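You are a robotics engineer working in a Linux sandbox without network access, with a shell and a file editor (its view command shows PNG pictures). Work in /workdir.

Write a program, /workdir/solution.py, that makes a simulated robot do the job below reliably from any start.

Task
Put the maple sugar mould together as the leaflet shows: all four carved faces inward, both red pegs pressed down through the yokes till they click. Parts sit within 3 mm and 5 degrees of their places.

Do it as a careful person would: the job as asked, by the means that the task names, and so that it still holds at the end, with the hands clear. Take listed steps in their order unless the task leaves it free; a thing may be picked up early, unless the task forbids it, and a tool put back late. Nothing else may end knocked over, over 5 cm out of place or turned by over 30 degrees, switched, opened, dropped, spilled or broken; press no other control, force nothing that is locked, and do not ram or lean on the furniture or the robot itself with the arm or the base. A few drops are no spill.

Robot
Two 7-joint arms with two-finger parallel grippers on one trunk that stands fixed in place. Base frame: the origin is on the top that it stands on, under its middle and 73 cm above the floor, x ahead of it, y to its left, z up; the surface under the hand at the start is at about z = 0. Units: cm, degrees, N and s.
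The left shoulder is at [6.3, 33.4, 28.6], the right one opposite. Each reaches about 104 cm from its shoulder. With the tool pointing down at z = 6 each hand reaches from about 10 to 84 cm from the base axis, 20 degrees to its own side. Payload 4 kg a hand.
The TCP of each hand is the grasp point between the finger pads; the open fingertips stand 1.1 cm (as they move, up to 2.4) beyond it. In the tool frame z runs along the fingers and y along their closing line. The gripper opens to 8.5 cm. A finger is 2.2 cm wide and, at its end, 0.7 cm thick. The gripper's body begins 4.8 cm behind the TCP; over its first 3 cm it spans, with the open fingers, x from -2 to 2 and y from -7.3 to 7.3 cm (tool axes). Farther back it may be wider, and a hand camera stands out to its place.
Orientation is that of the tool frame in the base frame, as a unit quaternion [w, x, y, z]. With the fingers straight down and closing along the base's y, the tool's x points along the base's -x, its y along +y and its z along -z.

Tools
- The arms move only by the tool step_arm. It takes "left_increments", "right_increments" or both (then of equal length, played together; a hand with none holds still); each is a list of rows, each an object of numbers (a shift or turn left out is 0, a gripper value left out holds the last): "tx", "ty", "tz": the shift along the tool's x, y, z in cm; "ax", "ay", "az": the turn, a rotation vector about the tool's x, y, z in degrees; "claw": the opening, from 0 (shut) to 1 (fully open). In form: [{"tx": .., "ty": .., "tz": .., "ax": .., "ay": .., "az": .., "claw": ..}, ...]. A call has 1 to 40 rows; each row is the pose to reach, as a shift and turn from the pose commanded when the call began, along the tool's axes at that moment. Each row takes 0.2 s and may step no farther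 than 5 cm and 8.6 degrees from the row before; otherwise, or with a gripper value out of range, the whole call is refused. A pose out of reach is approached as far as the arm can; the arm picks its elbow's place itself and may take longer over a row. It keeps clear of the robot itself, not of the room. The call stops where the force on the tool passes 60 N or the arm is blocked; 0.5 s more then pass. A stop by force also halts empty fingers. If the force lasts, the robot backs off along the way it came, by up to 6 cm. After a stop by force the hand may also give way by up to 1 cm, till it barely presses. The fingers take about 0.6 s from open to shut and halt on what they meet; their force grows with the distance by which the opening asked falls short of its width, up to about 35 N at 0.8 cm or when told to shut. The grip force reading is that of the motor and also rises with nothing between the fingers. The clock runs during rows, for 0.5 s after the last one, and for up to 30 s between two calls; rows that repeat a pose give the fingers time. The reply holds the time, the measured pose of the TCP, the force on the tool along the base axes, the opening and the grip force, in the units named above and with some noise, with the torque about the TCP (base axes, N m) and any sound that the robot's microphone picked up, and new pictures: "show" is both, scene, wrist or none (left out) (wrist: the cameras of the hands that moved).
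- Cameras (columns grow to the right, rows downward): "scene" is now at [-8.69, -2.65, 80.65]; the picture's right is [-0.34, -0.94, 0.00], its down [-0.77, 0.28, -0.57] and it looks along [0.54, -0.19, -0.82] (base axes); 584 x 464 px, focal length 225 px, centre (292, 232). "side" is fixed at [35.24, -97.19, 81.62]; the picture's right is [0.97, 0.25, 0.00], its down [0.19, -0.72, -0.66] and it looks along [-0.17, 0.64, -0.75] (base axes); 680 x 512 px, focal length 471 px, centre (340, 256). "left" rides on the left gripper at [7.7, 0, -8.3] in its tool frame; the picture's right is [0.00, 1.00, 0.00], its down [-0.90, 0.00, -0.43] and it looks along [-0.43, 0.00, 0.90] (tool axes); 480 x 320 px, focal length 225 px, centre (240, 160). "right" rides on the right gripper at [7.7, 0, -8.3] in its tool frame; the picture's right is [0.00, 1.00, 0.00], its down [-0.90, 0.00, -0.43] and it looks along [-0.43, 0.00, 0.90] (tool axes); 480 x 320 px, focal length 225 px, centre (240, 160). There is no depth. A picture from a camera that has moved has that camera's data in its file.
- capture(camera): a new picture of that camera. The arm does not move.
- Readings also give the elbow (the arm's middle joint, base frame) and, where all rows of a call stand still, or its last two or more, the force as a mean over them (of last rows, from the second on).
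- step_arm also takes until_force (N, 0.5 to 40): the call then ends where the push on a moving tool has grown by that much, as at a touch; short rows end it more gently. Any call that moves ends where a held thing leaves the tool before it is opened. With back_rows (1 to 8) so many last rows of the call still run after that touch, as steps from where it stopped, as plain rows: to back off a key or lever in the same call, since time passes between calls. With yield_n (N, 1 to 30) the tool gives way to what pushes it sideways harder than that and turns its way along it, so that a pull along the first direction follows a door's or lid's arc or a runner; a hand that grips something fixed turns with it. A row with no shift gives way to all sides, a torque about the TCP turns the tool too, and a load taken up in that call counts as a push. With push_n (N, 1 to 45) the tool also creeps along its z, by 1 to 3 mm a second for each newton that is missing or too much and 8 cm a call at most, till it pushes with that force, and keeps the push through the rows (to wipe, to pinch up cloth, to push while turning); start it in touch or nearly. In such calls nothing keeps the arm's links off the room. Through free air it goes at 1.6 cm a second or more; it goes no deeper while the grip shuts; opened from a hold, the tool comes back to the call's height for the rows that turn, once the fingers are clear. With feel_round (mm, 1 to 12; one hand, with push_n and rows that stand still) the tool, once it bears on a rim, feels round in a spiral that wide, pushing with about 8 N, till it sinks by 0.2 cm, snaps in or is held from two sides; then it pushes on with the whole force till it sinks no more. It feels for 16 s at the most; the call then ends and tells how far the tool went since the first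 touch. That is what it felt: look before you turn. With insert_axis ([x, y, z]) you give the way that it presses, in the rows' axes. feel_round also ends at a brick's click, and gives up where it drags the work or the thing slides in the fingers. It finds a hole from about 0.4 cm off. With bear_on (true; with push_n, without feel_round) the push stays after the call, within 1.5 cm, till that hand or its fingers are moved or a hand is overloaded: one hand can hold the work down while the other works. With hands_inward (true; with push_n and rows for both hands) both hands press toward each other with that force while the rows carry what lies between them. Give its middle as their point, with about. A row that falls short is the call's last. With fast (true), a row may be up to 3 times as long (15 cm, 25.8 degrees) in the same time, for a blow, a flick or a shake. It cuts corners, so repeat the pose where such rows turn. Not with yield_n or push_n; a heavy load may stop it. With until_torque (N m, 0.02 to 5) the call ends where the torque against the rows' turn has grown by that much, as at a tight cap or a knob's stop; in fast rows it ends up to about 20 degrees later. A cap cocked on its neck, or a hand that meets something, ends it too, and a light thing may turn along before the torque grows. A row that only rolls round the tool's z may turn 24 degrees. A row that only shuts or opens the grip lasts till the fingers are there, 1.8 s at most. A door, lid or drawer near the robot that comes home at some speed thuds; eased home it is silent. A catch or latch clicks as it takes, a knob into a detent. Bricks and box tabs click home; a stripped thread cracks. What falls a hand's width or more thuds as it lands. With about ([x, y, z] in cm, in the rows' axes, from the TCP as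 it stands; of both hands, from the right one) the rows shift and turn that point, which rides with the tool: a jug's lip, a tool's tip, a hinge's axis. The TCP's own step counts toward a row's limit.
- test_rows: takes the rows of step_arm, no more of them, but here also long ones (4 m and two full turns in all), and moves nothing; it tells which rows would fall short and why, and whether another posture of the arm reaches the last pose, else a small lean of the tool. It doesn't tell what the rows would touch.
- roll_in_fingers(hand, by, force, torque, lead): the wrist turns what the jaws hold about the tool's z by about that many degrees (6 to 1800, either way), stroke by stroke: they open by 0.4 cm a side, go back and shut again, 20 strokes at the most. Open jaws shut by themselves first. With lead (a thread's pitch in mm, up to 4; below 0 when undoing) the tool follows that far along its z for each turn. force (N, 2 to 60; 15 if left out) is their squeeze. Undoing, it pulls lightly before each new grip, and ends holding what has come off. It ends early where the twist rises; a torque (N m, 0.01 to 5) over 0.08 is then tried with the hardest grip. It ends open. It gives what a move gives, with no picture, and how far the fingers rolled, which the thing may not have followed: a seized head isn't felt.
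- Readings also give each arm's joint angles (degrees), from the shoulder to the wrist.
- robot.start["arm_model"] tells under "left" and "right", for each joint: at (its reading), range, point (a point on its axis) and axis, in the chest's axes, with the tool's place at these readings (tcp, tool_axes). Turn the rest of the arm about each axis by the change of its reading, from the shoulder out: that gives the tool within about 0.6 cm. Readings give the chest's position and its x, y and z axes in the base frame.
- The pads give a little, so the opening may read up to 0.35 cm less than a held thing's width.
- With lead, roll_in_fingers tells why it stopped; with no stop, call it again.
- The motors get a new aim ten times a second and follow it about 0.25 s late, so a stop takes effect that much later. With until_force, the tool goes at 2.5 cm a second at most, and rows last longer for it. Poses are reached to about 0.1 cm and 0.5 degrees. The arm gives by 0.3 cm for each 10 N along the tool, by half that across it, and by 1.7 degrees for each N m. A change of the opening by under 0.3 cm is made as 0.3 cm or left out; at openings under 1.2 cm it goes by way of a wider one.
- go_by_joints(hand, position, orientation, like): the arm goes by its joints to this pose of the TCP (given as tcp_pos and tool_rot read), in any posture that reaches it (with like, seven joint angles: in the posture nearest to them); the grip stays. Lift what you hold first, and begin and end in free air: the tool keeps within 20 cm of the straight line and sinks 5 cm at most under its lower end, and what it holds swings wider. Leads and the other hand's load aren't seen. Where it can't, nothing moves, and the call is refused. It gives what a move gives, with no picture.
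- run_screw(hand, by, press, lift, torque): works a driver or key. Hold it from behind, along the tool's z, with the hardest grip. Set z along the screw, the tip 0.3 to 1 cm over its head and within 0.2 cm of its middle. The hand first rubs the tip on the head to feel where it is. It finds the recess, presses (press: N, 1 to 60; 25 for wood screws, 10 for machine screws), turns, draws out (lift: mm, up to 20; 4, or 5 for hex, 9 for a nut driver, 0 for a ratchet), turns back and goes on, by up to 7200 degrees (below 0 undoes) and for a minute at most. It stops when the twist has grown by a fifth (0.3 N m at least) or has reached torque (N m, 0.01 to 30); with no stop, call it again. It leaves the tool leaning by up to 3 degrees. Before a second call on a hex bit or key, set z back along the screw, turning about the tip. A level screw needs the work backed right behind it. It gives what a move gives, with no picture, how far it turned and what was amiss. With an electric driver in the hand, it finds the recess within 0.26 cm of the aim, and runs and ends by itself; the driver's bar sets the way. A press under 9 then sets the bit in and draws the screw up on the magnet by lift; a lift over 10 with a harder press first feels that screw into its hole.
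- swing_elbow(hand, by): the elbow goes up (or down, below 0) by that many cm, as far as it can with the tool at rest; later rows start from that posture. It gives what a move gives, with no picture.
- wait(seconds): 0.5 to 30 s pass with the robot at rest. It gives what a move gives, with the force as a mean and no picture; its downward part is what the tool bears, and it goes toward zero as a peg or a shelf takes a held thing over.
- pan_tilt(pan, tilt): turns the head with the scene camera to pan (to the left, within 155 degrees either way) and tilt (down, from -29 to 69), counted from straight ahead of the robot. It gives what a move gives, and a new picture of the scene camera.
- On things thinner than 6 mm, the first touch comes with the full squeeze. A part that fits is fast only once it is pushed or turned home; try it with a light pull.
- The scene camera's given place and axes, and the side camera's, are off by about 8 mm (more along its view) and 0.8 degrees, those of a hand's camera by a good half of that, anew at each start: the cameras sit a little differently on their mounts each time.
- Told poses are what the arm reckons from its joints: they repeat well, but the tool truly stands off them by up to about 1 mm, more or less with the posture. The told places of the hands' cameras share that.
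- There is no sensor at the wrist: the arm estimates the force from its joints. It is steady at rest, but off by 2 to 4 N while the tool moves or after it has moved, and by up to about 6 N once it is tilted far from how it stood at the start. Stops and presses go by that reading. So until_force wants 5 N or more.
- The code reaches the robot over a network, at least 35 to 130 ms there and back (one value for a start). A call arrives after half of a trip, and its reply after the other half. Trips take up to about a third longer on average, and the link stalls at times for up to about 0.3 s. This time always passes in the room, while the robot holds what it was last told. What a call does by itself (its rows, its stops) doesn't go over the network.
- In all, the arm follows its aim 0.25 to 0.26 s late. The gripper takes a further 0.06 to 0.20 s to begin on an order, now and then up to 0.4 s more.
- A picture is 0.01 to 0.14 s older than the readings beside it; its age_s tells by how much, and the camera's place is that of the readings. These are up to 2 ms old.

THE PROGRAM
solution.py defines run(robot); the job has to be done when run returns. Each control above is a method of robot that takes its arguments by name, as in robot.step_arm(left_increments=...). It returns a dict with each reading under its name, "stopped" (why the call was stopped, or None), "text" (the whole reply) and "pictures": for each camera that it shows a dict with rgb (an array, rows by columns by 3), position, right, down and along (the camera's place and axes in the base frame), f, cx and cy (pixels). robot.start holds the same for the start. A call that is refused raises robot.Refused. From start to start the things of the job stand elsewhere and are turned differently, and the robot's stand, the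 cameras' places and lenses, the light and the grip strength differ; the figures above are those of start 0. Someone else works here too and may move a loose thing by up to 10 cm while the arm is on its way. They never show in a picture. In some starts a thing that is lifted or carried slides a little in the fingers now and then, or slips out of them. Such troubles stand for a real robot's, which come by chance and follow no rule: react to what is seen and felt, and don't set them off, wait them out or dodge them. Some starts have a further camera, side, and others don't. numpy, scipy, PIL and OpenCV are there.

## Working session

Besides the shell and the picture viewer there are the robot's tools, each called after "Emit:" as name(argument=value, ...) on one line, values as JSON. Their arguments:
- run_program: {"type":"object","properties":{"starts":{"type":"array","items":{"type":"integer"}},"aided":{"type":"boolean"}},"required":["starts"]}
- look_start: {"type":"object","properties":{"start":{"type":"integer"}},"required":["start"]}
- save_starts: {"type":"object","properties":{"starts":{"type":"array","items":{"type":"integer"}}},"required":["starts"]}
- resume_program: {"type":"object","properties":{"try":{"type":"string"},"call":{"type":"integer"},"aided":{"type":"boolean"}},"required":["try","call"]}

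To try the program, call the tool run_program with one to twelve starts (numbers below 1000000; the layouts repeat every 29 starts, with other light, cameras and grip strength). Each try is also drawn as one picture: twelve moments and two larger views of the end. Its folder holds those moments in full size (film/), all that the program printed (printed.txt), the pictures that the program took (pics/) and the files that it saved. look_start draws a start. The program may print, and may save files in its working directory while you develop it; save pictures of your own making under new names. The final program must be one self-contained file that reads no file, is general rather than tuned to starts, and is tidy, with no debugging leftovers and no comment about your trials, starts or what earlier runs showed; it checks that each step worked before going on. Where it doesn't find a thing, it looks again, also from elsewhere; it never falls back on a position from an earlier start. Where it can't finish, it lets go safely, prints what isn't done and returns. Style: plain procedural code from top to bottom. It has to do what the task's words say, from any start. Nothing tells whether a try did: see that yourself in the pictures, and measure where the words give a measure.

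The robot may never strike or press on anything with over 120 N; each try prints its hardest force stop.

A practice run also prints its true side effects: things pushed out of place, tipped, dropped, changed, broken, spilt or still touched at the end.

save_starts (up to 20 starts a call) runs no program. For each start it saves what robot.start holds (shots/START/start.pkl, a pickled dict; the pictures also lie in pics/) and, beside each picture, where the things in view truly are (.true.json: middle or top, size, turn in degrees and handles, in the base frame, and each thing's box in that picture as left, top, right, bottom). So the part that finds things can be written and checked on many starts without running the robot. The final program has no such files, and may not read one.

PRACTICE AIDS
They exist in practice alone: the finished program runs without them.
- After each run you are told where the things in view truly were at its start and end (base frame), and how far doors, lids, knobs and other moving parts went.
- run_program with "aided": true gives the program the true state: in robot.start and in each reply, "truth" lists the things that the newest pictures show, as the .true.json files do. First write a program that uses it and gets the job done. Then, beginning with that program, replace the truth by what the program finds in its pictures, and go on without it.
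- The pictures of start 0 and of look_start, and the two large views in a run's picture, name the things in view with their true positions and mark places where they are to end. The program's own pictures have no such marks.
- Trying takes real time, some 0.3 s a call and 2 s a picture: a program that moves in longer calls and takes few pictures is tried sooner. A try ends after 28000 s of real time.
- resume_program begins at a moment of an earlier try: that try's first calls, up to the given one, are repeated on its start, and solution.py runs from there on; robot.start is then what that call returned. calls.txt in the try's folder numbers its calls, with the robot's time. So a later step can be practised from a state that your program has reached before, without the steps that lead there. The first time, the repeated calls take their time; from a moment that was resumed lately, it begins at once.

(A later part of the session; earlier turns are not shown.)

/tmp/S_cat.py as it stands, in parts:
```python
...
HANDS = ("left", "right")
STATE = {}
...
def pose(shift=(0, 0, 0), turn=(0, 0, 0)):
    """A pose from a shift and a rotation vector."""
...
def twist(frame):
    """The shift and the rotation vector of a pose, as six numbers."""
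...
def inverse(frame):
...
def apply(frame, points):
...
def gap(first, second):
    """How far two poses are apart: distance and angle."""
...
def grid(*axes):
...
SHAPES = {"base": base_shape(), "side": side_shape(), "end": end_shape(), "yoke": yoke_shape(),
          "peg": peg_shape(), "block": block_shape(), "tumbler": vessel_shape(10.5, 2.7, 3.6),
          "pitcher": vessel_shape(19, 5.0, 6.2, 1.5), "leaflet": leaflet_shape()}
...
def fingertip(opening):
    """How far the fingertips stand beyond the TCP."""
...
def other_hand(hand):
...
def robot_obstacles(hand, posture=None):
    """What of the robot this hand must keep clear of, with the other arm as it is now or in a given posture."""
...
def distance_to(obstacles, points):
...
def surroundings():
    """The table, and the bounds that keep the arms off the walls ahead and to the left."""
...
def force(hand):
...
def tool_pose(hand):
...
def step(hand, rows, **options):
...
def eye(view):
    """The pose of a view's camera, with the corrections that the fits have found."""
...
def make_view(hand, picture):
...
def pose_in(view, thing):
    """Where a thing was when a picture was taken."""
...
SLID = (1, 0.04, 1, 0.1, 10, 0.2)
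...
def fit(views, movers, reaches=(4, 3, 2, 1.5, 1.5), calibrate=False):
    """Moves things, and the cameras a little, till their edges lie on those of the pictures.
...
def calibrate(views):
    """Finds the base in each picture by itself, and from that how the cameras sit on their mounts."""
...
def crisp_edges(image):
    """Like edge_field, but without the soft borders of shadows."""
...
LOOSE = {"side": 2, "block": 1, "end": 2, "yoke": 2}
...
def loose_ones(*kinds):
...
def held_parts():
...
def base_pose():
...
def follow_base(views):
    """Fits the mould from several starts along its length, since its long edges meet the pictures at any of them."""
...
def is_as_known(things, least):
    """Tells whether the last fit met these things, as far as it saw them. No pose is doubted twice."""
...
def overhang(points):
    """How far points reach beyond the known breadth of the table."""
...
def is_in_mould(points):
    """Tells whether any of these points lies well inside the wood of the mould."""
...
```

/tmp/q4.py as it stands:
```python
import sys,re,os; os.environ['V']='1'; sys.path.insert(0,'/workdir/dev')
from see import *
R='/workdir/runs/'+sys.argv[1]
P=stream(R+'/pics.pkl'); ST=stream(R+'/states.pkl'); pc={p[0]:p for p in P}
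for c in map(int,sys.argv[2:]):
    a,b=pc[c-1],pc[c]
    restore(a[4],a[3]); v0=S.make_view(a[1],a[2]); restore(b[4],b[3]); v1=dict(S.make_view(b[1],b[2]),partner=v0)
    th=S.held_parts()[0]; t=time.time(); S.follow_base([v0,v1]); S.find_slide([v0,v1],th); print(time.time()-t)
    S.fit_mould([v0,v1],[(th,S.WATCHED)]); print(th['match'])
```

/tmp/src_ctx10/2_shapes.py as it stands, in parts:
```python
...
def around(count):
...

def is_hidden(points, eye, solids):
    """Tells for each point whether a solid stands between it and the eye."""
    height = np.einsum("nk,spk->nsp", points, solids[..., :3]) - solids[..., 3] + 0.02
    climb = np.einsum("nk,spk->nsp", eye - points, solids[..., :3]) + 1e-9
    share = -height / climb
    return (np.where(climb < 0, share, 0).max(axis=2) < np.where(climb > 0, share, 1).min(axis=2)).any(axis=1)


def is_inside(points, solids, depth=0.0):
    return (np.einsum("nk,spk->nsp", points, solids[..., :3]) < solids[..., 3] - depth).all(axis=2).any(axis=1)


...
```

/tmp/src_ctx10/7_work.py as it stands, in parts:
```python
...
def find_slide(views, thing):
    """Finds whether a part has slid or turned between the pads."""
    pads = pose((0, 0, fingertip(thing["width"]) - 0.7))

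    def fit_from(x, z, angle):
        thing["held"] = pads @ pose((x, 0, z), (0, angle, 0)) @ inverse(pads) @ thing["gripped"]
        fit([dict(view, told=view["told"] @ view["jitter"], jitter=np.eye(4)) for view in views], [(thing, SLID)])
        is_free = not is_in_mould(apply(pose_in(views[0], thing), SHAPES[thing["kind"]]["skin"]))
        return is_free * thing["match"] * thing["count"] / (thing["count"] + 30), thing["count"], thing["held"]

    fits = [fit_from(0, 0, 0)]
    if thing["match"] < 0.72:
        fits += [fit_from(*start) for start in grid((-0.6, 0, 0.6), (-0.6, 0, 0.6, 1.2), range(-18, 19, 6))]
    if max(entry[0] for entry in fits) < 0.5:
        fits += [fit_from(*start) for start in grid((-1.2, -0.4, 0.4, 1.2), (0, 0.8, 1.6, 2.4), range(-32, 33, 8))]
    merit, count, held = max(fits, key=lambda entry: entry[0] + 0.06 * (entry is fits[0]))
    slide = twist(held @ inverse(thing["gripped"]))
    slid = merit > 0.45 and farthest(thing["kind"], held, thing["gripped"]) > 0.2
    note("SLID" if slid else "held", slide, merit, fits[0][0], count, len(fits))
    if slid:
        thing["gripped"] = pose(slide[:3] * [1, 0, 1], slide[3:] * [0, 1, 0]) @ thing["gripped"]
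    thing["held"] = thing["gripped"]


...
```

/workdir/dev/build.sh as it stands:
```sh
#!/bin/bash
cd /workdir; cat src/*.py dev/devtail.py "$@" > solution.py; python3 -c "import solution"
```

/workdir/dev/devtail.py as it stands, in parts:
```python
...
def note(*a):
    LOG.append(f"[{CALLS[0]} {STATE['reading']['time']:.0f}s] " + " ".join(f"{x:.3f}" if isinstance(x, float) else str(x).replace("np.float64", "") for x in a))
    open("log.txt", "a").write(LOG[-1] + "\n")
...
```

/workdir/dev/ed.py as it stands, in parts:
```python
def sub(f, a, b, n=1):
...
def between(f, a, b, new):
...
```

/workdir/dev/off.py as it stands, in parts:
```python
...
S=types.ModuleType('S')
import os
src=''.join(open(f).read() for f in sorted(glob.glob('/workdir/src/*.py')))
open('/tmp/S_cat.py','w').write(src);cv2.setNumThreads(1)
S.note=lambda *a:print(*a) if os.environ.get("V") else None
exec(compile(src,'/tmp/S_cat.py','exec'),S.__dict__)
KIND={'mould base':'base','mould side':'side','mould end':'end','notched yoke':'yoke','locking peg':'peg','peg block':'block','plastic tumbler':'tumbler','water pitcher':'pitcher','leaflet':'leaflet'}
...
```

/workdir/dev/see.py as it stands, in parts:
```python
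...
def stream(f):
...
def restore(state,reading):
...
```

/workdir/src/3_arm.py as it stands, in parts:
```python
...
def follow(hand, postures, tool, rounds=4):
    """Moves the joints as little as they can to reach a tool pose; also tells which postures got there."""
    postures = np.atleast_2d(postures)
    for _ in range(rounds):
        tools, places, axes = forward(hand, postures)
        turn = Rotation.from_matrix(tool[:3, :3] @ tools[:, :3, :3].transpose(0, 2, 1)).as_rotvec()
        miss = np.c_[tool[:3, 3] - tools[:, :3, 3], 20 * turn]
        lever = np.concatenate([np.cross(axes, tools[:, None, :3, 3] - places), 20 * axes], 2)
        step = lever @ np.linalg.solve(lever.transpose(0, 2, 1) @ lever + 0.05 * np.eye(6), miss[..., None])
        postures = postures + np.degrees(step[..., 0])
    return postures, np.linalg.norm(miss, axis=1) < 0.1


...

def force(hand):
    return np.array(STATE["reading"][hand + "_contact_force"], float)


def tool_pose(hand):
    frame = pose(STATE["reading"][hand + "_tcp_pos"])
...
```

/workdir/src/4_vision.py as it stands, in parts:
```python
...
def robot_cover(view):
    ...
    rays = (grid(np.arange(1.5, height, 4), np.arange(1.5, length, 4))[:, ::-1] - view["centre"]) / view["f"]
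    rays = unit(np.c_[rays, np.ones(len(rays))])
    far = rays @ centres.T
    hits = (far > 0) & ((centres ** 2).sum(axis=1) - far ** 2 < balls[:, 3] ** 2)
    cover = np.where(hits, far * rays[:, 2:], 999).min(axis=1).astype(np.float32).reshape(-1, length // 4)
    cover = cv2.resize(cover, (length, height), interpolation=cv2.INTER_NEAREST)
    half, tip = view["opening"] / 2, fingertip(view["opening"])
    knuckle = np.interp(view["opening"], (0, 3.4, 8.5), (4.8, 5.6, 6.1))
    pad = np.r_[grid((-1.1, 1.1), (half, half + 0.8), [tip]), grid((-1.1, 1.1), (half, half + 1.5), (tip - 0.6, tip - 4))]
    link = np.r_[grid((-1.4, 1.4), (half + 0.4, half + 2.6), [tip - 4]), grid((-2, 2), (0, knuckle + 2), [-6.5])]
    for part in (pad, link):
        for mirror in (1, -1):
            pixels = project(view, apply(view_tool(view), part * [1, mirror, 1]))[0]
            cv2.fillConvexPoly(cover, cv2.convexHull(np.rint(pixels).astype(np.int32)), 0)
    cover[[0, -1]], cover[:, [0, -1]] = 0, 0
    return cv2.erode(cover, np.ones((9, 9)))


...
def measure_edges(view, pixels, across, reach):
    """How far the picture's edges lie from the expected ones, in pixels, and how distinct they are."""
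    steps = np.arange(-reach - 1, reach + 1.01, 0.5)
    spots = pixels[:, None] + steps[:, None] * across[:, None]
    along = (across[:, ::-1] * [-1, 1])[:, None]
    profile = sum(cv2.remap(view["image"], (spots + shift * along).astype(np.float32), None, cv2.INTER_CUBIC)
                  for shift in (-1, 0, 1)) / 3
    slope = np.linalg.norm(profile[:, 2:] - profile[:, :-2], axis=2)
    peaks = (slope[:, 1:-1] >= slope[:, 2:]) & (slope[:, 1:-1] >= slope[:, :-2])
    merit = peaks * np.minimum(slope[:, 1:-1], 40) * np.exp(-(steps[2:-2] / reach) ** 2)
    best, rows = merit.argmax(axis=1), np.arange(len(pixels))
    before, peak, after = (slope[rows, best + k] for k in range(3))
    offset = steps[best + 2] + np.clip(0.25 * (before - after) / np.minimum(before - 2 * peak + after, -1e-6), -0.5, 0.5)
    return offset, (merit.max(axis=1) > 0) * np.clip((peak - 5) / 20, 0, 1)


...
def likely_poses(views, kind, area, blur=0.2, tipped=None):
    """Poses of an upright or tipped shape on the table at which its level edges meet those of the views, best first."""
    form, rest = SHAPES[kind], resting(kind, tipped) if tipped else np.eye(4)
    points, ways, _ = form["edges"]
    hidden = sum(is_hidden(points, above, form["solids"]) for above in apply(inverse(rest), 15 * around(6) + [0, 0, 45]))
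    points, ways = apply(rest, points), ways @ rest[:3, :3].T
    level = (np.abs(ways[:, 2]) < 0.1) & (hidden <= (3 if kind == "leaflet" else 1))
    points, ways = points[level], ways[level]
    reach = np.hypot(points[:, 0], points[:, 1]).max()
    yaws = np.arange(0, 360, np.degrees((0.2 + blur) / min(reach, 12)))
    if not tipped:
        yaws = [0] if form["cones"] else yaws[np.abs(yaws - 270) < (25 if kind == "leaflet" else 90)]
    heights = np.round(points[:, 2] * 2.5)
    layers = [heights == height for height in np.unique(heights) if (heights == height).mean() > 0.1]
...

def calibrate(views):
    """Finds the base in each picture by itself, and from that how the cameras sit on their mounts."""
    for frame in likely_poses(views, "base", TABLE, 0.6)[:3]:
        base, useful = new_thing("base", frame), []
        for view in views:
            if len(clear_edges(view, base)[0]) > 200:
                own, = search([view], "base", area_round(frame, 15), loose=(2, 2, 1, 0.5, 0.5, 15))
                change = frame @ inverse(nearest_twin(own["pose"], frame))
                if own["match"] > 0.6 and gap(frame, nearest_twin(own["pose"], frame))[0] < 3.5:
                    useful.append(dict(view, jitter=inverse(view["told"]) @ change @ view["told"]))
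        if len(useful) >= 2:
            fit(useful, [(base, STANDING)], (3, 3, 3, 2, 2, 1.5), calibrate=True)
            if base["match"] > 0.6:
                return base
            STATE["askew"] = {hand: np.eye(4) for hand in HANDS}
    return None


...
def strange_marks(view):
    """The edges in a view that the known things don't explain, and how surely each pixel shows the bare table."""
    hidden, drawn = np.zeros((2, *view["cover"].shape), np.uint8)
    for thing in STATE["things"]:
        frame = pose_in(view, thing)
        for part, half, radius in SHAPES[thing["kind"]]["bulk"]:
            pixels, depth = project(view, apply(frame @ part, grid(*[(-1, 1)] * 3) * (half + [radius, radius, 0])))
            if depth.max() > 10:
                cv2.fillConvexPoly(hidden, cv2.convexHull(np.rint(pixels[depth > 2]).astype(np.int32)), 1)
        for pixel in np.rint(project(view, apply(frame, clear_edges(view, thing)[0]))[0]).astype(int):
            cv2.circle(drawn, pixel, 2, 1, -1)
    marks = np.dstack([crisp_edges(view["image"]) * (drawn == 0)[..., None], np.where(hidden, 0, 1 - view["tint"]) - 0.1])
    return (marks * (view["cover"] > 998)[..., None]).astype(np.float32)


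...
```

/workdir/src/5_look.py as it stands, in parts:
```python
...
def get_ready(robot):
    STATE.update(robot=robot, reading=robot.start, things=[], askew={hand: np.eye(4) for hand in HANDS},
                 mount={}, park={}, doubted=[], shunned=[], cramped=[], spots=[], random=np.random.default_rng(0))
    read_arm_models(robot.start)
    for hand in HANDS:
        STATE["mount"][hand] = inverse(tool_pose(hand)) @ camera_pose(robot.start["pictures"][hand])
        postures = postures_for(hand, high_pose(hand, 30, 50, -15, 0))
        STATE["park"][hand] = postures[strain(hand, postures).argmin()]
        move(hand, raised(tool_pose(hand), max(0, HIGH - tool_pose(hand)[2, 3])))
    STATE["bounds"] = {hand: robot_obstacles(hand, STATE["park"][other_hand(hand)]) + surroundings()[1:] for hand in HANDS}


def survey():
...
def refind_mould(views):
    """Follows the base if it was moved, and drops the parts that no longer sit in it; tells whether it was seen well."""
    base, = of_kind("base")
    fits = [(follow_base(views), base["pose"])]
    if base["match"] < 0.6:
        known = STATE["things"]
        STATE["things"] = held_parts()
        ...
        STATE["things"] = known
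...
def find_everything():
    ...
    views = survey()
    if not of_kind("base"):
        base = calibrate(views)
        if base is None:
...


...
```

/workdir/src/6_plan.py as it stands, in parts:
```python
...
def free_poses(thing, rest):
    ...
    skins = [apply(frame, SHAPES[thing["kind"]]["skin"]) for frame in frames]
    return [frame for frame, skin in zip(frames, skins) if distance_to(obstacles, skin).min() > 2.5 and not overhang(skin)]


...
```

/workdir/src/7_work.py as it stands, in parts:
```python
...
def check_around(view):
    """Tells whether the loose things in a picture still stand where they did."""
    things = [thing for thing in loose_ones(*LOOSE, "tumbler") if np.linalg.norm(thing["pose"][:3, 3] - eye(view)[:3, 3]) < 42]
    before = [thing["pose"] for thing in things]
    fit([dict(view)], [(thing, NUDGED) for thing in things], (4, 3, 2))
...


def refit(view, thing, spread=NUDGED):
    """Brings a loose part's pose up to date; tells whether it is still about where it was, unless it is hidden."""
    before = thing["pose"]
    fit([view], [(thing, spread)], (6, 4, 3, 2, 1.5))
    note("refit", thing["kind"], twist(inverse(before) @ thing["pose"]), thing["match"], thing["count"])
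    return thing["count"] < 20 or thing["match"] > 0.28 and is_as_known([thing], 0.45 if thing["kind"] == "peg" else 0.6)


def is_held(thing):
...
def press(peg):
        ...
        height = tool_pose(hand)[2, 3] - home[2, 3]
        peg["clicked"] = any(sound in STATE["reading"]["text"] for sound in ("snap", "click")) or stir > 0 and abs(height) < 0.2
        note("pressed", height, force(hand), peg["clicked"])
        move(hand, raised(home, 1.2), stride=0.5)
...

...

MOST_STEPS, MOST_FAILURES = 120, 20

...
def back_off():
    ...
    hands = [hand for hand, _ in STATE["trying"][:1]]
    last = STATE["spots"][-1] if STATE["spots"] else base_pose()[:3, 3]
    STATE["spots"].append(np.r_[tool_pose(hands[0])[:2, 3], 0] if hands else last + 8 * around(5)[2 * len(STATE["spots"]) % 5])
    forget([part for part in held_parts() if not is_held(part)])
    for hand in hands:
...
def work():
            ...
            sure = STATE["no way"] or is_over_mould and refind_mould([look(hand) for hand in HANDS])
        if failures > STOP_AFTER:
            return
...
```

```bash
cd /workdir; export OMP_NUM_THREADS=1; grep -h "SLID" runs/01[6-9]*/log.txt runs/02*/log.txt | cut -c1-150 | head -80
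```

```text
[85 255s] SLID [ 0.061  0.014 -0.106  0.011 -1.26   0.16 ] 0.788 0.788 353.200 1
[295 719s] SLID [ 0.18   0.027 -0.214 -0.015 -0.715  0.058] 0.595 0.595 174.500 85
[335 826s] SLID [-0.08   0.014 -0.049 -0.005  1.831  0.002] 0.695 0.695 289.800 1
[346 835s] SLID [ 0.136  0.017 -0.03   0.001 -4.493  0.085] 0.751 0.751 294.900 1
[421 975s] SLID [-0.034 -0.026  0.036  0.03   1.354 -0.002] 0.537 0.537 155.000 85
[427 980s] SLID [ 0.15  -0.024 -0.167  0.018 -0.828 -0.001] 0.671 0.671 152.400 1
[156 385s] SLID [ 0.122 -0.027 -0.168 -0.005 -0.52   0.049] 0.631 0.631 211.900 1
[159 388s] SLID [-0.039 -0.037  0.414 -0.002 -0.097  0.062] 0.722 0.722 218.200 1
[190 450s] SLID [ 0.138 -0.03  -0.125 -0.009 -0.766 -0.054] 0.752 0.752 175.400 1
[418 1098s] SLID [ 0.147  0.011 -0.133 -0.014 -0.062 -0.088] 0.792 0.792 286.400 1
[144 344s] SLID [ 0.143 -0.002 -0.123 -0.021 -0.704 -0.006] 0.734 0.734 154.600 1
[271 684s] SLID [ 0.091  0.008 -0.157 -0.012  0.568 -0.003] 0.743 0.743 240.100 1
[456 1114s] SLID [-0.214 -0.013  0.133  0.012  2.106 -0.011] 0.636 0.636 160.500 1
[459 1115s] SLID [ 0.158 -0.01  -0.203  0.003 -1.227 -0.001] 0.713 0.713 157.600 1
[307 678s] SLID [ 0.161 -0.014 -0.197  0.023 -6.739  0.028] 0.812 0.341 245.600 85
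[163 404s] SLID [ 0.138  0.    -0.133  0.001 -0.544  0.045] 0.723 0.723 219.000 1
[195 466s] SLID [ 0.143 -0.005 -0.181  0.002 -1.174  0.031] 0.658 0.658 154.100 1
[121 313s] SLID [-0.009  0.002  0.091  0.003  0.837  0.066] 0.850 0.850 472.600 1
[145 371s] SLID [ 0.137  0.006  1.108 -0.009 -0.253  0.082] 0.531 0.282 192.700 85
[223 509s] SLID [-0.052  0.013  0.013  0.005  1.315  0.102] 0.722 0.722 196.600 1
[263 571s] SLID [ 0.153 -0.009  0.05   0.006 -3.797 -0.015] 0.667 0.667 198.300 1
[470 1172s] SLID [ 0.006  0.007 -0.108  0.001  1.685  0.012] 0.646 0.646 82.900 1
[576 1483s] SLID [-0.207 -0.007  0.223  0.005  0.451  0.026] 0.621 0.621 106.900 1
[618 1539s] SLID [-0.053  0.018  0.108 -0.02  -1.531 -0.114] 0.650 0.650 106.500 1
[635 1563s] SLID [ 0.129  0.024 -0.073 -0.025 -1.101 -0.152] 0.614 0.614 88.300 1
[674 1618s] SLID [ 0.058  0.023  0.005 -0.02  -1.482 -0.124] 0.548 0.548 106.600 85
[131 345s] SLID [ 0.266 -0.036 -0.264  0.015 -1.046 -0.087] 0.561 0.481 136.900 85
[201 476s] SLID [ 0.057 -0.007 -0.068 -0.022  0.718 -0.011] 0.703 0.703 254.300 1
[214 495s] SLID [-0.098  0.032  0.063  0.003  1.691  0.105] 0.651 0.651 177.000 1
[252 568s] SLID [ 0.148  0.001 -0.147  0.004 -0.429  0.037] 0.783 0.783 224.700 1
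[263 576s] SLID [ 0.152  0.005 -0.051  0.004 -7.173  0.017] 0.753 0.214 243.500 85
[297 633s] SLID [ 0.018  0.027 -0.169 -0.015  0.484  0.016] 0.559 0.486 158.400 85
[345 734s] SLID [-0.256  0.002  0.343 -0.012 -3.305  0.027] 0.612 0.547 177.300 85
[357 753s] SLID [ 0.358  0.009 -0.491 -0.009  2.237  0.017] 0.653 0.583 187.900 85
[85 265s] SLID [ 0.045  0.007 -0.029 -0.02  -1.229 -0.166] 0.870 0.870 519.900 1
[150 371s] SLID [ 0.081 -0.026  0.299  0.008 -0.125 -0.042] 0.785 0.785 237.000 1
[286 613s] SLID [-0.173  0.018  0.176 -0.029  1.599  0.002] 0.630 0.630 133.600 1
[127 352s] SLID [-0.064 -0.007 -0.111  0.     1.652  0.028] 0.627 0.627 377.800 85
[248 576s] SLID [ 0.084  0.002 -0.065 -0.002 -0.772 -0.011] 0.746 0.746 152.100 1
[68 227s] SLID [-0.053 -0.005  0.439  0.043 -0.15   0.134] 0.860 0.628 528.000 85
[170 440s] SLID [ 0.128  0.005 -0.127  0.005 -0.817  0.034] 0.820 0.820 234.000 1
[240 593s] SLID [ 0.104  0.009 -0.064 -0.014 -2.86   0.06 ] 0.767 0.767 298.400 1
[491 1531s] SLID [ 0.014  0.008 -0.06   0.004  2.405  0.003] 0.785 0.785 258.700 1
[524 1596s] SLID [-0.14  -0.012  0.031  0.009  4.255  0.028] 0.719 0.330 219.700 85
[105 311s] SLID [ 0.203 -0.013  0.516 -0.005 -0.949  0.068] 0.811 0.428 509.200 85
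[139 374s] SLID [ 0.118  0.005 -0.135 -0.006  0.253  0.074] 0.559 0.559 226.000 85
[313 942s] SLID [-0.312  0.009  0.545 -0.002 -1.655  0.015] 0.588 0.588 124.000 1
[437 1299s] SLID [ 0.253  0.001  1.589  0.01   0.966 -0.002] 0.747 0.076 237.000 85
[471 1358s] SLID [ 0.135  0.001 -0.163  0.006  0.782  0.011] 0.694 0.694 178.600 1
[477 1363s] SLID [-0.104  0.017  0.147  0.008 -0.825  0.002] 0.690 0.690 146.200 1
[508 1444s] SLID [-0.644  0.006  1.158  0.004  1.159 -0.002] 0.644 0.583 162.600 85
[516 1456s] SLID [ 0.527 -0.001 -0.839  0.005  0.144 -0.   ] 0.607 0.000 142.800 85
[522 1465s] SLID [-0.486  0.005  0.782 -0.001 -0.275 -0.002] 0.659 0.571 155.600 85
[527 1474s] SLID [ 0.314 -0.006 -0.707  0.017  1.906 -0.003] 0.634 0.000 140.400 85
[533 1482s] SLID [-0.338  0.005  0.712 -0.    -2.517 -0.002] 0.694 0.566 155.400 85
[538 1490s] SLID [ 0.409  0.007 -0.719 -0.009  0.728  0.   ] 0.611 0.000 137.400 85
[544 1497s] SLID [-0.39   0.001  0.735  0.004 -1.448 -0.   ] 0.651 0.572 154.700 85
[549 1505s] SLID [ 0.337 -0.01  -0.709  0.02   1.451 -0.   ] 0.658 0.000 138.400 85
[555 1512s] SLID [-0.318  0.001  0.694  0.005 -2.387  0.   ] 0.663 0.568 155.400 85
[560 1519s] SLID [ 0.359  0.014 -0.712 -0.023  1.198 -0.002] 0.613 0.000 143.600 85
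[571 1533s] SLID [ 0.008  0.003  0.078  0.001 -1.732 -0.   ] 0.575 0.575 135.600 85
[574 1538s] SLID [ 0.637  0.003 -0.517 -0.004 -5.822 -0.002] 0.632 0.565 130.000 85
[577 1541s] SLID [-0.672  0.008  1.048 -0.009  0.105 -0.005] 0.676 0.568 143.000 85
[582 1548s] SLID [ 0.128  0.005 -0.532 -0.01   3.19  -0.004] 0.649 0.000 134.800 85
[585 1552s] SLID [ 0.204  0.003 -0.21  -0.001 -1.292 -0.   ] 0.589 0.589 139.000 85
[708 1911s] SLID [ 0.018  0.017  0.149 -0.005 -1.394  0.128] 0.698 0.698 162.700 1
[734 1972s] SLID [ 0.261  0.007 -0.222 -0.01  -0.768  0.043] 0.575 0.338 170.800 85
[743 1989s] SLID [-0.545  0.013  0.528 -0.023  3.998  0.069] 0.580 0.510 193.700 85
[755 2010s] SLID [ 0.152 -0.008 -0.168 -0.009 -1.3    0.05 ] 0.605 0.605 167.800 85
[443 1355s] SLID [ 0.13   0.013 -0.144 -0.017 -0.517 -0.035] 0.569 0.569 180.500 85
[472 1417s] SLID [ 0.167 -0.013 -0.165 -0.008 -1.528 -0.06 ] 0.650 0.650 161.100 1
[672 1960s] SLID [ 0.094  0.01  -0.013 -0.011 -1.527 -0.051] 0.707 0.707 168.600 1
[336 1067s] SLID [ 0.16  -0.005 -0.126 -0.009 -0.794  0.003] 0.631 0.631 184.200 1
[474 1360s] SLID [ 0.097 -0.053 -0.082  0.049  1.234 -0.004] 0.714 0.714 154.400 1
[371 1066s] SLID [-0.301  0.016  0.128 -0.002  7.554 -0.037] 0.825 0.391 248.100 85
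[383 1036s] SLID [ 0.169 -0.003 -0.009 -0.008 -3.527  0.079] 0.685 0.685 139.700 1
[526 1429s] SLID [ 0.057  0.02  -0.017 -0.004 -2.425 -0.004] 0.602 0.602 93.300 1
[82 260s] SLID [ 0.026  0.005 -0.107 -0.016 -1.017  0.03 ] 0.464 0.464 623.500 85
[85 267s] SLID [-0.05   0.036  1.547  0.022  0.34   0.08 ] 0.587 0.446 616.800 85
[88 272s] SLID [-0.037  0.021  0.484 -0.007  0.59   0.156] 0.781 0.781 650.400 1
```

```bash
cd /workdir; export OMP_NUM_THREADS=1; cat > /tmp/q5.py <<'E'
import sys,re,os; sys.path.insert(0,'/workdir/dev')
from see import *
R='/workdir/runs/'+sys.argv[1]
P=stream(R+'/pics.pkl'); pc={p[0]:p for p in P}
for c in map(int,sys.argv[2:]):
    a,b=pc[c-1],pc[c]
    restore(a[4],a[3]); v0=S.make_view(a[1],a[2]); restore(b[4],b[3]); v1=dict(S.make_view(b[1],b[2]),partner=v0)
    th=S.held_parts()[0]; t=time.time(); views=[v0,v1]
    if c<515: S.follow_base(views)
    pads = S.pose((0, 0, S.fingertip(th["width"]) - 0.7))
    out=[]
    for x,z,an in S.grid(np.arange(-5,5.1,.7),np.arange(-2.8,3,.7),range(-24,25,8)):
        th["held"] = pads @ S.pose((x, 0, z), (0, an, 0)) @ S.inverse(pads) @ th["gripped"]
        S.fit([dict(view, told=view["told"] @ view["jitter"], jitter=np.eye(4)) for view in views], [(th, S.SLID)])
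        out.append((th['match']*th['count']/(th['count']+30),(x,z,an),S.twist(S.inverse(pads)@th['held']@S.inverse(th['gripped'])@pads),S.twist(S.inverse(th['gripped'])@th['held'])))
    out.sort(key=lambda o:-o[0])
    for o in out[:6]: print(c,round(o[0],2),np.round(o[1],1),o[2],o[3])
E
python3 /tmp/q5.py 024_start202 501 512 519
```

```text
501 0.8 [-2.9  2.1  0. ] [-2.937 -0.008  2.041 -0.026  2.279  0.158] [ 3.383 -0.    -0.299  0.101  2.279 -0.124]
501 0.56 [-2.9  1.4  0. ] [-2.973  0.008  1.776  0.018  1.077  0.007] [ 3.377  0.007 -0.055 -0.012  1.077 -0.015]
501 0.47 [-3.6  1.4  8. ] [-3.478  0.026  1.43   0.033  7.812 -0.127] [ 3.109  0.018  0.544 -0.092  7.812  0.094]
501 0.45 [-4.3  2.8  0. ] [-4.139  0.007  2.839  0.01   1.862  0.254] [ 4.856  0.016 -0.393  0.119  1.862 -0.225]
501 0.45 [-2.9  2.1  8. ] [-2.995  0.005  1.985  0.054  5.896 -0.022] [ 3.118 -0.    -0.199 -0.058  5.896 -0.008]
501 0.43 [-3.6  0.7  8. ] [-3.808  0.004  0.741  0.029  5.818  0.034] [ 3.209  0.003  1.284 -0.009  5.818 -0.044]
512 0.8 [-2.9  2.1  0. ] [-2.935 -0.005  2.053 -0.036  2.291  0.154] [ 3.386  0.004 -0.31   0.108  2.291 -0.115]
512 0.53 [-2.9  1.4  0. ] [-2.977  0.005  1.743  0.018  0.836  0.048] [ 3.384  0.006 -0.025  0.008  0.836 -0.051]
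512 0.51 [-2.9  2.1  8. ] [-2.994  0.003  1.989  0.06   5.552 -0.015] [ 3.146 -0.001 -0.205 -0.059  5.552 -0.016]
512 0.47 [-4.3  0.   8. ] [-4.196  0.006  0.165  0.021  4.791  0.018] [ 3.339  0.006  1.969 -0.009  4.791 -0.026]
512 0.47 [-3.6  1.4  8. ] [-3.477  0.016  1.409  0.042  7.96  -0.069] [ 3.086  0.01   0.562 -0.071  7.96   0.039]
512 0.45 [-4.3  2.8  0. ] [-4.15   0.009  2.858  0.005  1.798  0.253] [ 4.879  0.019 -0.404  0.122  1.798 -0.222]Traceback (most recent call last):
  File "/tmp/q5.py", line 6, in <module>
    a,b=pc[c-1],pc[c]
        ~~^^^^^
KeyError: 518
```

```bash
cd /workdir; export OMP_NUM_THREADS=1; python3 - <<'E'
import glob,re
n=0
for f in sorted(glob.glob('runs/01[6-9]*/log.txt')+glob.glob('runs/02*/log.txt')):
    for l in open(f):
        m=re.match(r'\[(\d+) \d+s\] (held|SLID) \[.*\] (\S+) (\S+) (\S+) (\d+)',l)
        if m:
            n+=1
            if float(m[3])<0.5: print(f.split('/')[1],m[1],m[2],m[3],m[4],m[5],m[6])
print(n)
E
```

```text
016_start1 301 held 0.497 0.497 167.900 85
016_start27 300 held 0.468 0.468 163.800 85
016_start27 303 held 0.498 0.498 162.000 85
016_start8 114 held 0.000 0.000 343.500 1
017_start3 73 held 0.401 0.285 448.500 85
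017_start3 82 SLID 0.464 0.464 623.500 85
017_start9 245 held 0.477 0.477 236.200 85
017_start9 279 held 0.490 0.490 163.200 85
017_start9 282 held 0.482 0.482 165.200 85
018_start105 182 SLID 0.476 0.332 431.800 85
018_start106 515 SLID 0.462 0.462 182.700 85
018_start106 518 held 0.479 0.479 174.800 85
018_start106 521 held 0.461 0.461 175.600 85
018_start106 547 SLID 0.494 0.494 182.200 85
018_start109 233 SLID 0.493 0.493 64.800 1
018_start109 645 held 0.442 0.442 111.400 85
018_start110 925 held 0.446 0.446 243.600 85
018_start110 954 held 0.482 0.482 208.600 85
018_start110 967 held 0.493 0.493 206.900 85
018_start110 976 held 0.434 0.434 227.700 85
018_start110 979 held 0.446 0.446 228.600 85
018_start110 989 held 0.464 0.464 244.900 85
018_start110 992 held 0.463 0.463 227.700 85
018_start110 1002 held 0.478 0.478 243.900 85
018_start110 1005 held 0.460 0.460 224.700 85
018_start110 1014 held 0.454 0.454 244.900 85
018_start110 1017 held 0.446 0.446 246.700 85
018_start110 1027 held 0.497 0.497 240.400 85
018_start110 1030 held 0.460 0.460 238.400 85
018_start110 1040 held 0.459 0.459 238.400 85
018_start110 1043 held 0.458 0.458 236.400 85
018_start110 1050 SLID 0.490 0.292 222.200 85
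018_start110 1056 held 0.461 0.461 232.000 85
018_start110 1066 held 0.462 0.462 230.200 85
018_start110 1069 held 0.467 0.467 204.100 85
018_start110 1078 held 0.473 0.473 212.100 85
018_start110 1081 held 0.431 0.431 207.200 85
018_start110 1091 held 0.477 0.477 223.200 85
018_start110 1094 held 0.396 0.396 203.200 85
018_start110 1104 held 0.464 0.464 227.200 85
018_start110 1107 held 0.451 0.451 181.000 85
018_start110 1114 SLID 0.468 0.304 206.200 85
018_start110 1117 held 0.457 0.457 220.200 85
018_start110 1125 held 0.441 0.441 242.000 85
018_start111 106 held 0.412 0.303 577.900 85
019_start119 356 held 0.497 0.497 98.400 85
019_start122 77 SLID 0.455 0.221 477.800 85
019_start122 309 held 0.353 0.219 197.800 85
019_start122 318 held 0.321 0.179 180.600 85
019_start123 791 held 0.410 0.410 179.500 85
024_start202 501 held 0.242 0.242 576.900 229
024_start202 512 held 0.286 0.221 513.000 229
024_start202 519 held 0.310 0.148 141.600 229
024_start210 225 SLID 0.470 0.470 43.800 145
024_start210 228 SLID 0.460 0.460 43.800 145
024_start210 231 held 0.437 0.437 42.800 145
024_start210 236 held 0.450 0.334 39.700 229
2390
```

```bash
cd /workdir; export OMP_NUM_THREADS=1; cat > /tmp/q6.py <<'E'
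import sys,re,os; sys.path.insert(0,'/workdir/dev')
from see import *
cases={'016_start1':[301],'016_start27':[300],'017_start3':[73,82],'017_start9':[245,279],'018_start105':[182],'018_start106':[515,521],'018_start109':[645],'018_start110':[925,976,1094],'018_start111':[106],'019_start119':[356],'019_start122':[77,309,318],'019_start123':[791],'024_start202':[501,512,519],'024_start210':[225,231,236]}
for r,cs in cases.items():
  R='/workdir/runs/'+r
  if not os.path.exists(R+'/pics.pkl'): print(r,'none'); continue
  P=stream(R+'/pics.pkl'); pc={p[0]:p for p in P}
  for c in cs:
    b=pc[c]
    restore(b[4],b[3]); th=S.held_parts()[0]
    if b[1]!=th['hand']:
        a=pc[c-1]; restore(a[4],a[3]); v0=S.make_view(a[1],a[2]); restore(b[4],b[3]); views=[v0,dict(S.make_view(b[1],b[2]),partner=v0)]
    else: views=[S.make_view(b[1],b[2])]
    th=S.held_parts()[0]; S.STATE.setdefault('cramped',[])
    pads = S.pose((0, 0, S.fingertip(th["width"]) - 0.7))
    def fit_from(x, z, angle):
        th["held"] = pads @ S.pose((x, 0, z), (0, angle, 0)) @ S.inverse(pads) @ th["gripped"]
        S.fit([dict(view, told=view["told"] @ view["jitter"], jitter=np.eye(4)) for view in views], [(th, S.SLID)])
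        free = not S.is_in_mould(S.apply(S.pose_in(views[0], th), S.SHAPES[th["kind"]]["skin"]))
        return round(free*th['match']*th['count']/(th['count']+30),2), S.twist(S.inverse(th['gripped'])@th['held']).round(1)
    x,_,z=th['gripped'][:3,S.SHAPES[th['kind']]['size'].argmax()]
    f0=fit_from(0,0,0)
    out=sorted([fit_from(far*x,far*z,an) for far,an in S.grid(np.arange(-4.8,5,.4),(-5,0,5))],key=lambda o:-o[0])
    print(r,c,th['kind'],len(views),f0,'|',out[0],flush=True)
E
python3 /tmp/q6.py 2>&1 | sed 's/np.float64//g; s/array//g'
```

```text
016_start1 301 end 2 ((0.4), ([-0. , -0. , -0. , -0. ,  0.7, -0.1])) | ((0.45), ([ 0.3, -0. , -0.6, -0. , -1.7, -0.1]))
016_start27 300 peg 2 ((0.48), ([ 0.1, -0. , -0.1, -0. , -0.8, -0. ])) | ((0.48), ([ 0.1, -0. , -0.1, -0. , -0.8, -0. ]))
017_start3 73 side 2 ((0.27), ([ 0. ,  0. , -0. , -0. ,  0.6, -0. ])) | ((0.3), ([ 0.2,  0. , -0.1, -0. ,  1.2, -0. ]))
017_start3 82 side 2 ((0.45), ([-0.2, -0. ,  0.1, -0. ,  1.1,  0. ])) | ((0.47), ([-0.2, -0. ,  0.1, -0. , -0.3,  0. ]))
017_start9 245 end 2 ((0.47), ([ 0.1, -0. ,  0. , -0. , -0.1,  0. ])) | ((0.47), ([ 0.1, -0. ,  0. , -0. , -0.1,  0. ]))
017_start9 279 end 2 ((0.5), ([ 0.2,  0. ,  0.1,  0. , -0.8,  0. ])) | ((0.5), ([ 0.2,  0. ,  0.1,  0. , -0.8,  0. ]))
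018_start105 182 side 2 ((0.32), ([-0.1, -0. ,  0. , -0. ,  0.2, -0. ])) | ((0.75), ([-2.7, -0. ,  0. ,  0. , -0. , -0. ]))
018_start106 515 end 2 ((0.48), ([ 0.1, -0. ,  0.1, -0. ,  0.7,  0. ])) | ((0.48), ([ 0.1, -0. ,  0.1, -0. ,  0.7,  0. ]))
018_start106 521 end 2 ((0.47), ([-0. ,  0. , -0.1, -0. , -0.2,  0. ])) | ((0.52), ([-0.3,  0. , -0.1,  0. ,  2.1,  0. ]))
018_start109 645 peg 2 ((0.46), ([ 0.2, -0. ,  0.1,  0. , -0.7, -0. ])) | ((0.46), ([ 0.2, -0. ,  0.1,  0. , -0.7, -0. ]))
018_start110 925 yoke 2 ((0.41), ([-0.2,  0. , -0.1,  0. ,  0.8, -0.1])) | ((0.43), ([-3. ,  0. , -0.3, -0. , -1.6, -0. ]))
018_start110 976 yoke 2 ((0.48), ([-0. ,  0. , -0. ,  0. ,  0.1,  0. ])) | ((0.48), ([-0. ,  0. , -0. ,  0. ,  0.1,  0. ]))
018_start110 1094 yoke 2 ((0.43), ([-0. , -0. , -0. , -0. , -0.1,  0. ])) | ((0.43), ([-0. , -0. , -0. , -0. , -0.1,  0. ]))
018_start111 106 side 2 ((0.32), ([-0. , -0. , -0.2, -0. ,  0.5,  0. ])) | ((0.32), ([-0. , -0. , -0.2, -0. ,  0.5,  0. ]))
019_start119 356 yoke 2 ((0.5), ([ 0.1, -0. ,  0. , -0. , -0.6,  0.1])) | ((0.5), ([ 0.1, -0. ,  0. , -0. , -0.6,  0.1]))
019_start122 77 side 2 ((0.21), ([-0. ,  0. , -0.2, -0. ,  0.2, -0. ])) | ((0.25), ([-0.1,  0. ,  0. , -0. ,  6.4, -0. ]))
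019_start122 309 end 2 ((0.24), ([ 0.2, -0. , -0.4, -0. ,  0.8, -0. ])) | ((0.37), ([-0.6, -0. , -2.3, -0. ,  9.5, -0. ]))
019_start122 318 end 2 ((0.18), ([ 0.4, -0. ,  0.2, -0. , -3. , -0. ])) | ((0.3), ([ 0.6, -0. , -1.6, -0. , -6.6, -0. ]))
019_start123 791 yoke 2 ((0.41), ([-0. , -0. , -0. ,  0. ,  0.1,  0.3])) | ((0.44), ([-0.5,  0. , -0. ,  0. ,  0. ,  3.2]))
024_start202 501 side 2 ((0.25), ([-0.2, -0. , -0. ,  0.1,  1. , -0.2])) | ((0.71), ([ 3.4, -0. , -0.2,  0.1,  1.8, -0.2]))
024_start202 512 side 2 ((0.22), ([-0.2, -0. , -0. ,  0.1,  0.9, -0.2])) | ((0.74), ([ 3.4, -0. , -0.2,  0.1,  1.9, -0.2]))
024_start202 519 side 1 ((0.15), ([ 0.1, -0. , -0.2,  0. , -0.1, -0.1])) | ((0.54), ([ 3.5, -0. , -0.3,  0.1,  1.2, -0.2]))
024_start210 225 yoke 2 ((0.47), ([ 0.1, -0. , -0.2,  0. , -1.9,  0. ])) | ((0.48), ([ 0.1,  0. , -0.2,  0. , -2. , -0. ]))
024_start210 231 yoke 2 ((0.44), ([-0.1, -0. , -0. , -0. ,  0.8,  0. ])) | ((0.45), ([-0. , -0. , -0. , -0. ,  0.1, -0. ]))
024_start210 236 yoke 2 ((0.34), ([-0. ,  0. ,  0.4,  0. ,  3.9, -0. ])) | ((0.36), ([ 0.1, -0. ,  0.6, -0. ,  4.5,  0. ]))
```

```bash
cd /workdir/dev; python3 - <<'E'
from ed import *
between(7,'''    fits = [fit_from(0, 0, 0)]''','''    slide = twist(held @''','''    lengthwise = thing["gripped"][[0, 2], SHAPES[thing["kind"]]["size"].argmax()]
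    fits = [fit_from(0, 0, 0)]
    if thing["match"] < 0.72:
        fits += [fit_from(*start) for start in grid((-0.6, 0, 0.6), (-0.6, 0, 0.6, 1.2), range(-18, 19, 6))]
    if max(merit for merit, _ in fits) < 0.5:
        fits += [fit_from(*start) for start in grid((-1.2, -0.4, 0.4, 1.2), (0, 0.8, 1.6, 2.4), range(-32, 33, 8))]
        fits += [fit_from(*far * lengthwise, angle) for far, angle in grid(np.arange(-4.8, 5, 0.4), (-5, 0, 5))]
    merit, held = max(fits, key=lambda entry: entry[0] + 0.06 * (entry is fits[0]))
''')
sub(7,'''(thing["count"] + 30), thing["count"], thing["held"]''','''(thing["count"] + 30), thing["held"]''')
sub(7,'''fits[0][0], count, len(fits))''','''fits[0][0], thing["count"], len(fits))''')
E
cd ..; export OMP_NUM_THREADS=1; sed -n '/^def find_slide/,/^def look_at_held/p' src/7_work.py; python3 /tmp/q4.py 024_start202 501; (python3 dev/i.py $(seq 0 14) > /tmp/i1.txt 2>&1 &) ; (python3 dev/i.py $(seq 15 28) > /tmp/i2.txt 2>&1 &)
```

```text
def find_slide(views, thing):
    """Finds whether a part has slid or turned between the pads."""
    pads = pose((0, 0, fingertip(thing["width"]) - 0.7))

    def fit_from(x, z, angle):
        thing["held"] = pads @ pose((x, 0, z), (0, angle, 0)) @ inverse(pads) @ thing["gripped"]
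        fit([dict(view, told=view["told"] @ view["jitter"], jitter=np.eye(4)) for view in views], [(thing, SLID)])
        is_free = not is_in_mould(apply(pose_in(views[0], thing), SHAPES[thing["kind"]]["skin"]))
        return is_free * thing["match"] * thing["count"] / (thing["count"] + 30), thing["held"]

    lengthwise = thing["gripped"][[0, 2], SHAPES[thing["kind"]]["size"].argmax()]
    fits = [fit_from(0, 0, 0)]
    if thing["match"] < 0.72:
        fits += [fit_from(*start) for start in grid((-0.6, 0, 0.6), (-0.6, 0, 0.6, 1.2), range(-18, 19, 6))]
    if max(merit for merit, _ in fits) < 0.5:
        fits += [fit_from(*start) for start in grid((-1.2, -0.4, 0.4, 1.2), (0, 0.8, 1.6, 2.4), range(-32, 33, 8))]
        fits += [fit_from(*far * lengthwise, angle) for far, angle in grid(np.arange(-4.8, 5, 0.4), (-5, 0, 5))]
    merit, held = max(fits, key=lambda entry: entry[0] + 0.06 * (entry is fits[0]))
    slide = twist(held @ inverse(thing["gripped"]))
    slid = merit > 0.45 and farthest(thing["kind"], held, thing["gripped"]) > 0.2
    note("SLID" if slid else "held", slide, merit, fits[0][0], thing["count"], len(fits))
    if slid:
        thing["gripped"] = pose(slide[:3] * [1, 0, 1], slide[3:] * [0, 1, 0]) @ thing["gripped"]
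    thing["held"] = thing["gripped"]


def look_at_held(thing):
SLID [-3.006 -0.044  1.925 -0.001  1.814  0.294] 0.7149289411782914 0.24222313454337954 467.2 304
12.48119854927063
0.8690201214259309
```

```bash
cd /workdir; cat > dev/final.py <<'E'
import ast,glob,re,sys,builtins
src=''.join(open(f).read() for f in sorted(glob.glob('/workdir/src/*.py')))
lines=src.split('\n'); drop=set()
def is_note(n): return isinstance(n,ast.Expr) and isinstance(n.value,ast.Call) and getattr(n.value.func,'id','')=='note'
for n in ast.walk(ast.parse(src)):
    if is_note(n) or isinstance(n,ast.If) and not n.orelse and all(map(is_note,n.body)): drop|=set(range(n.lineno-1,n.end_lineno))
out='\n'.join(l for i,l in enumerate(lines) if i not in drop).replace('STOP_AFTER','MOST_FAILURES')
out=re.sub(r'\n+(# -{20,} [^\n]*\n)',r'\n\n\n\1',out)
out=re.sub(r'(# -{20,} [^\n]*\n)\n\n+',r'\1\n',out).rstrip()+'\n'
assert 'note(' not in out
open(sys.argv[1] if len(sys.argv)>1 else '/tmp/final.py','w').write(out)
tree=ast.parse(out)
for i,l in enumerate(out.split('\n'),1):
    if len(l)>120: print('long',i,len(l),l.strip()[:60])
    if l!=l.rstrip(): print('trailing',i)
loads={n.id for n in ast.walk(tree) if isinstance(n,ast.Name) and isinstance(n.ctx,ast.Load)}
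top=set()
for n in tree.body:
    if isinstance(n,ast.FunctionDef): top.add(n.name)
    elif isinstance(n,ast.Assign): top|={m.id for t in n.targets for m in ast.walk(t) if isinstance(m,ast.Name)}
    elif isinstance(n,(ast.Import,ast.ImportFrom)): top|={a.asname or a.name for a in n.names}
print('unused top',top-loads-{'run'})
for f in ast.walk(tree):
    if isinstance(f,ast.FunctionDef):
        st={n.id for n in ast.walk(f) if isinstance(n,ast.Name) and isinstance(n.ctx,ast.Store)}|{a.arg for m in ast.walk(f) if isinstance(m,ast.arguments) for a in m.args+m.kwonlyargs+[x for x in (m.vararg,m.kwarg) if x]}|{m.name for m in ast.walk(f) if isinstance(m,(ast.FunctionDef,ast.ExceptHandler)) and m is not f and m.name}
        ld={n.id for n in ast.walk(f) if isinstance(n,ast.Name) and isinstance(n.ctx,ast.Load)}
        if st-ld-{'_'}: print('unused in',f.name,st-ld-{'_'})
        if f in tree.body:
            if ld-st-top-set(dir(builtins)): print('undefined in',f.name,ld-st-top-set(dir(builtins)))
            if st&top: print('shadow in',f.name,st&top)
print(len(out.split('\n')),'lines')
E
python3 dev/final.py
```

```text
long 663 122 pad = np.r_[grid((-1.1, 1.1), (half, half + 0.8), [tip]), gr
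long 790 121 offset = steps[best + 2] + np.clip(0.25 * (before - after) /
long 883 121 hidden = sum(is_hidden(points, above, form["solids"]) for ab
long 1013 122 marks = np.dstack([crisp_edges(view["image"]) * (drawn == 0)
long 1228 123 STATE["bounds"] = {hand: robot_obstacles(hand, STATE["park"]
long 1361 121 """Follows the base if it was moved, and drops the parts tha
long 1660 123 return [frame for frame, skin in zip(frames, skins) if dista
long 1792 127 things = [thing for thing in loose_ones(*LOOSE, "tumbler") i
long 1804 121 return thing["count"] < 20 or thing["match"] > 0.28 and is_a
long 2042 128 peg["clicked"] = any(sound in STATE["reading"]["text"] for s
long 2093 127 STATE["spots"].append(np.r_[tool_pose(hands[0])[:2, 3], 0] i
unused top {'force'}
shadow in is_hidden {'eye'}
shadow in end_shape {'outline'}
shadow in yoke_shape {'outline'}
shadow in follow {'step'}
shadow in fit {'calibrate'}
unused in refit {'before'}
2154 lines
```

```bash
cd /workdir/dev; python3 - <<'E'
from ed import *
sub(4,'''    pad = np.r_[grid((-1.1, 1.1), (half, half + 0.8), [tip]), grid((-1.1, 1.1), (half, half + 1.5), (tip - 0.6, tip - 4))]
''','''    pad = np.r_[grid((-1.1, 1.1), (half, half + 0.8), [tip]),
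                grid((-1.1, 1.1), (half, half + 1.5), (tip - 0.6, tip - 4))]
''')
sub(4,'''    offset = steps[best + 2] + np.clip(0.25 * (before - after) / np.minimum(before - 2 * peak + after, -1e-6), -0.5, 0.5)
''','''    bend = np.minimum(before - 2 * peak + after, -1e-6)
    offset = steps[best + 2] + np.clip(0.25 * (before - after) / bend, -0.5, 0.5)
''')
sub(4,'''    hidden = sum(is_hidden(points, above, form["solids"]) for above in apply(inverse(rest), 15 * around(6) + [0, 0, 45]))
''','''    above = apply(inverse(rest), 15 * around(6) + [0, 0, 45])
    hidden = sum(is_hidden(points, origin, form["solids"]) for origin in above)
''')
sub(4,'''    marks = np.dstack([crisp_edges(view["image"]) * (drawn == 0)[..., None], np.where(hidden, 0, 1 - view["tint"]) - 0.1])
''','''    bare = np.where(hidden, 0, 1 - view["tint"]) - 0.1
    marks = np.dstack([crisp_edges(view["image"]) * (drawn == 0)[..., None], bare])
''')
sub(5,'''    STATE["bounds"] = {hand: robot_obstacles(hand, STATE["park"][other_hand(hand)]) + surroundings()[1:] for hand in HANDS}
''','''    STATE["bounds"] = {hand: robot_obstacles(hand, STATE["park"][other_hand(hand)]) + surroundings()[1:]
                       for hand in HANDS}
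''')
sub(5,'''"""Follows the base if it was moved, and drops the parts that no longer sit in it; tells whether it was seen well."""''','''"""Follows the base if it was moved, and notes which parts no longer sit in it; tells whether it was seen."""''')
sub(6,'''    return [frame for frame, skin in zip(frames, skins) if distance_to(obstacles, skin).min() > 2.5 and not overhang(skin)]
''','''    return [frame for frame, skin in zip(frames, skins)
            if distance_to(obstacles, skin).min() > 2.5 and not overhang(skin)]
''')
sub(7,'''    things = [thing for thing in loose_ones(*LOOSE, "tumbler") if np.linalg.norm(thing["pose"][:3, 3] - eye(view)[:3, 3]) < 42]
''','''    things = [thing for thing in loose_ones(*LOOSE, "tumbler") if gap(eye(view), thing["pose"])[0] < 42]
''')
sub(7,'''    before = thing["pose"]
    fit([view], [(thing, spread)], (6, 4, 3, 2, 1.5))
    note("refit", thing["kind"], twist(inverse(before) @ thing["pose"]), thing["match"], thing["count"])
    return thing["count"] < 20 or thing["match"] > 0.28 and is_as_known([thing], 0.45 if thing["kind"] == "peg" else 0.6)
''','''    fit([view], [(thing, spread)], (6, 4, 3, 2, 1.5))
    note("refit", thing["kind"], twist(thing["pose"]), thing["match"], thing["count"])
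    least = 0.45 if thing["kind"] == "peg" else 0.6
    return thing["count"] < 20 or thing["match"] > 0.28 and is_as_known([thing], least)
''')
sub(7,'''        peg["clicked"] = any(sound in STATE["reading"]["text"] for sound in ("snap", "click")) or stir > 0 and abs(height) < 0.2
''','''        is_heard = any(sound in STATE["reading"]["text"] for sound in ("snap", "click"))
        peg["clicked"] = is_heard or stir > 0 and abs(height) < 0.2
''')
sub(7,'''    last = STATE["spots"][-1] if STATE["spots"] else base_pose()[:3, 3]
    STATE["spots"].append(np.r_[tool_pose(hands[0])[:2, 3], 0] if hands else last + 8 * around(5)[2 * len(STATE["spots"]) % 5])
''','''    spots = STATE["spots"]
    nearby = (spots[-1] if spots else base_pose()[:3, 3]) + 8 * around(5)[2 * len(spots) % 5]
    spots.append(np.r_[tool_pose(hands[0])[:2, 3], 0] if hands else nearby)
''')
sub(3,'''def force(hand):
    return np.array(STATE["reading"][hand + "_contact_force"], float)


''','')
between(2,'def is_hidden','def is_inside','''def is_hidden(points, origin, solids):
    """Tells for each point whether a solid stands between it and an eye at this origin."""
    height = np.einsum("nk,spk->nsp", points, solids[..., :3]) - solids[..., 3] + 0.02
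    climb = np.einsum("nk,spk->nsp", origin - points, solids[..., :3]) + 1e-9
    share = -height / climb
    return (np.where(climb < 0, share, 0).max(axis=2) < np.where(climb > 0, share, 1).min(axis=2)).any(axis=1)


''')
s=open('../src/2_shapes.py').read().replace('outline','corners'); open('../src/2_shapes.py','w').write(s)
sub(3,'''        step = lever @ np''','''        change = lever @ np''')
sub(3,'''np.degrees(step[..., 0])''','''np.degrees(change[..., 0])''')
sub(4,'def calibrate(views):','def find_base(views):')
sub(5,'base = calibrate(views)','base = find_base(views)')
open('devtail.py','a').write('''def force(hand):
    return np.array(STATE["reading"][hand + "_contact_force"], float)
''')
s=open('off.py').read().replace("exec(compile(src","S.force=lambda hand:0\nexec(compile(src"); open('off.py','w').write(s)
E
cd ..; python3 dev/final.py; cat /tmp/i1.txt /tmp/i2.txt
```

```text
unused top set()
2158 lines
```

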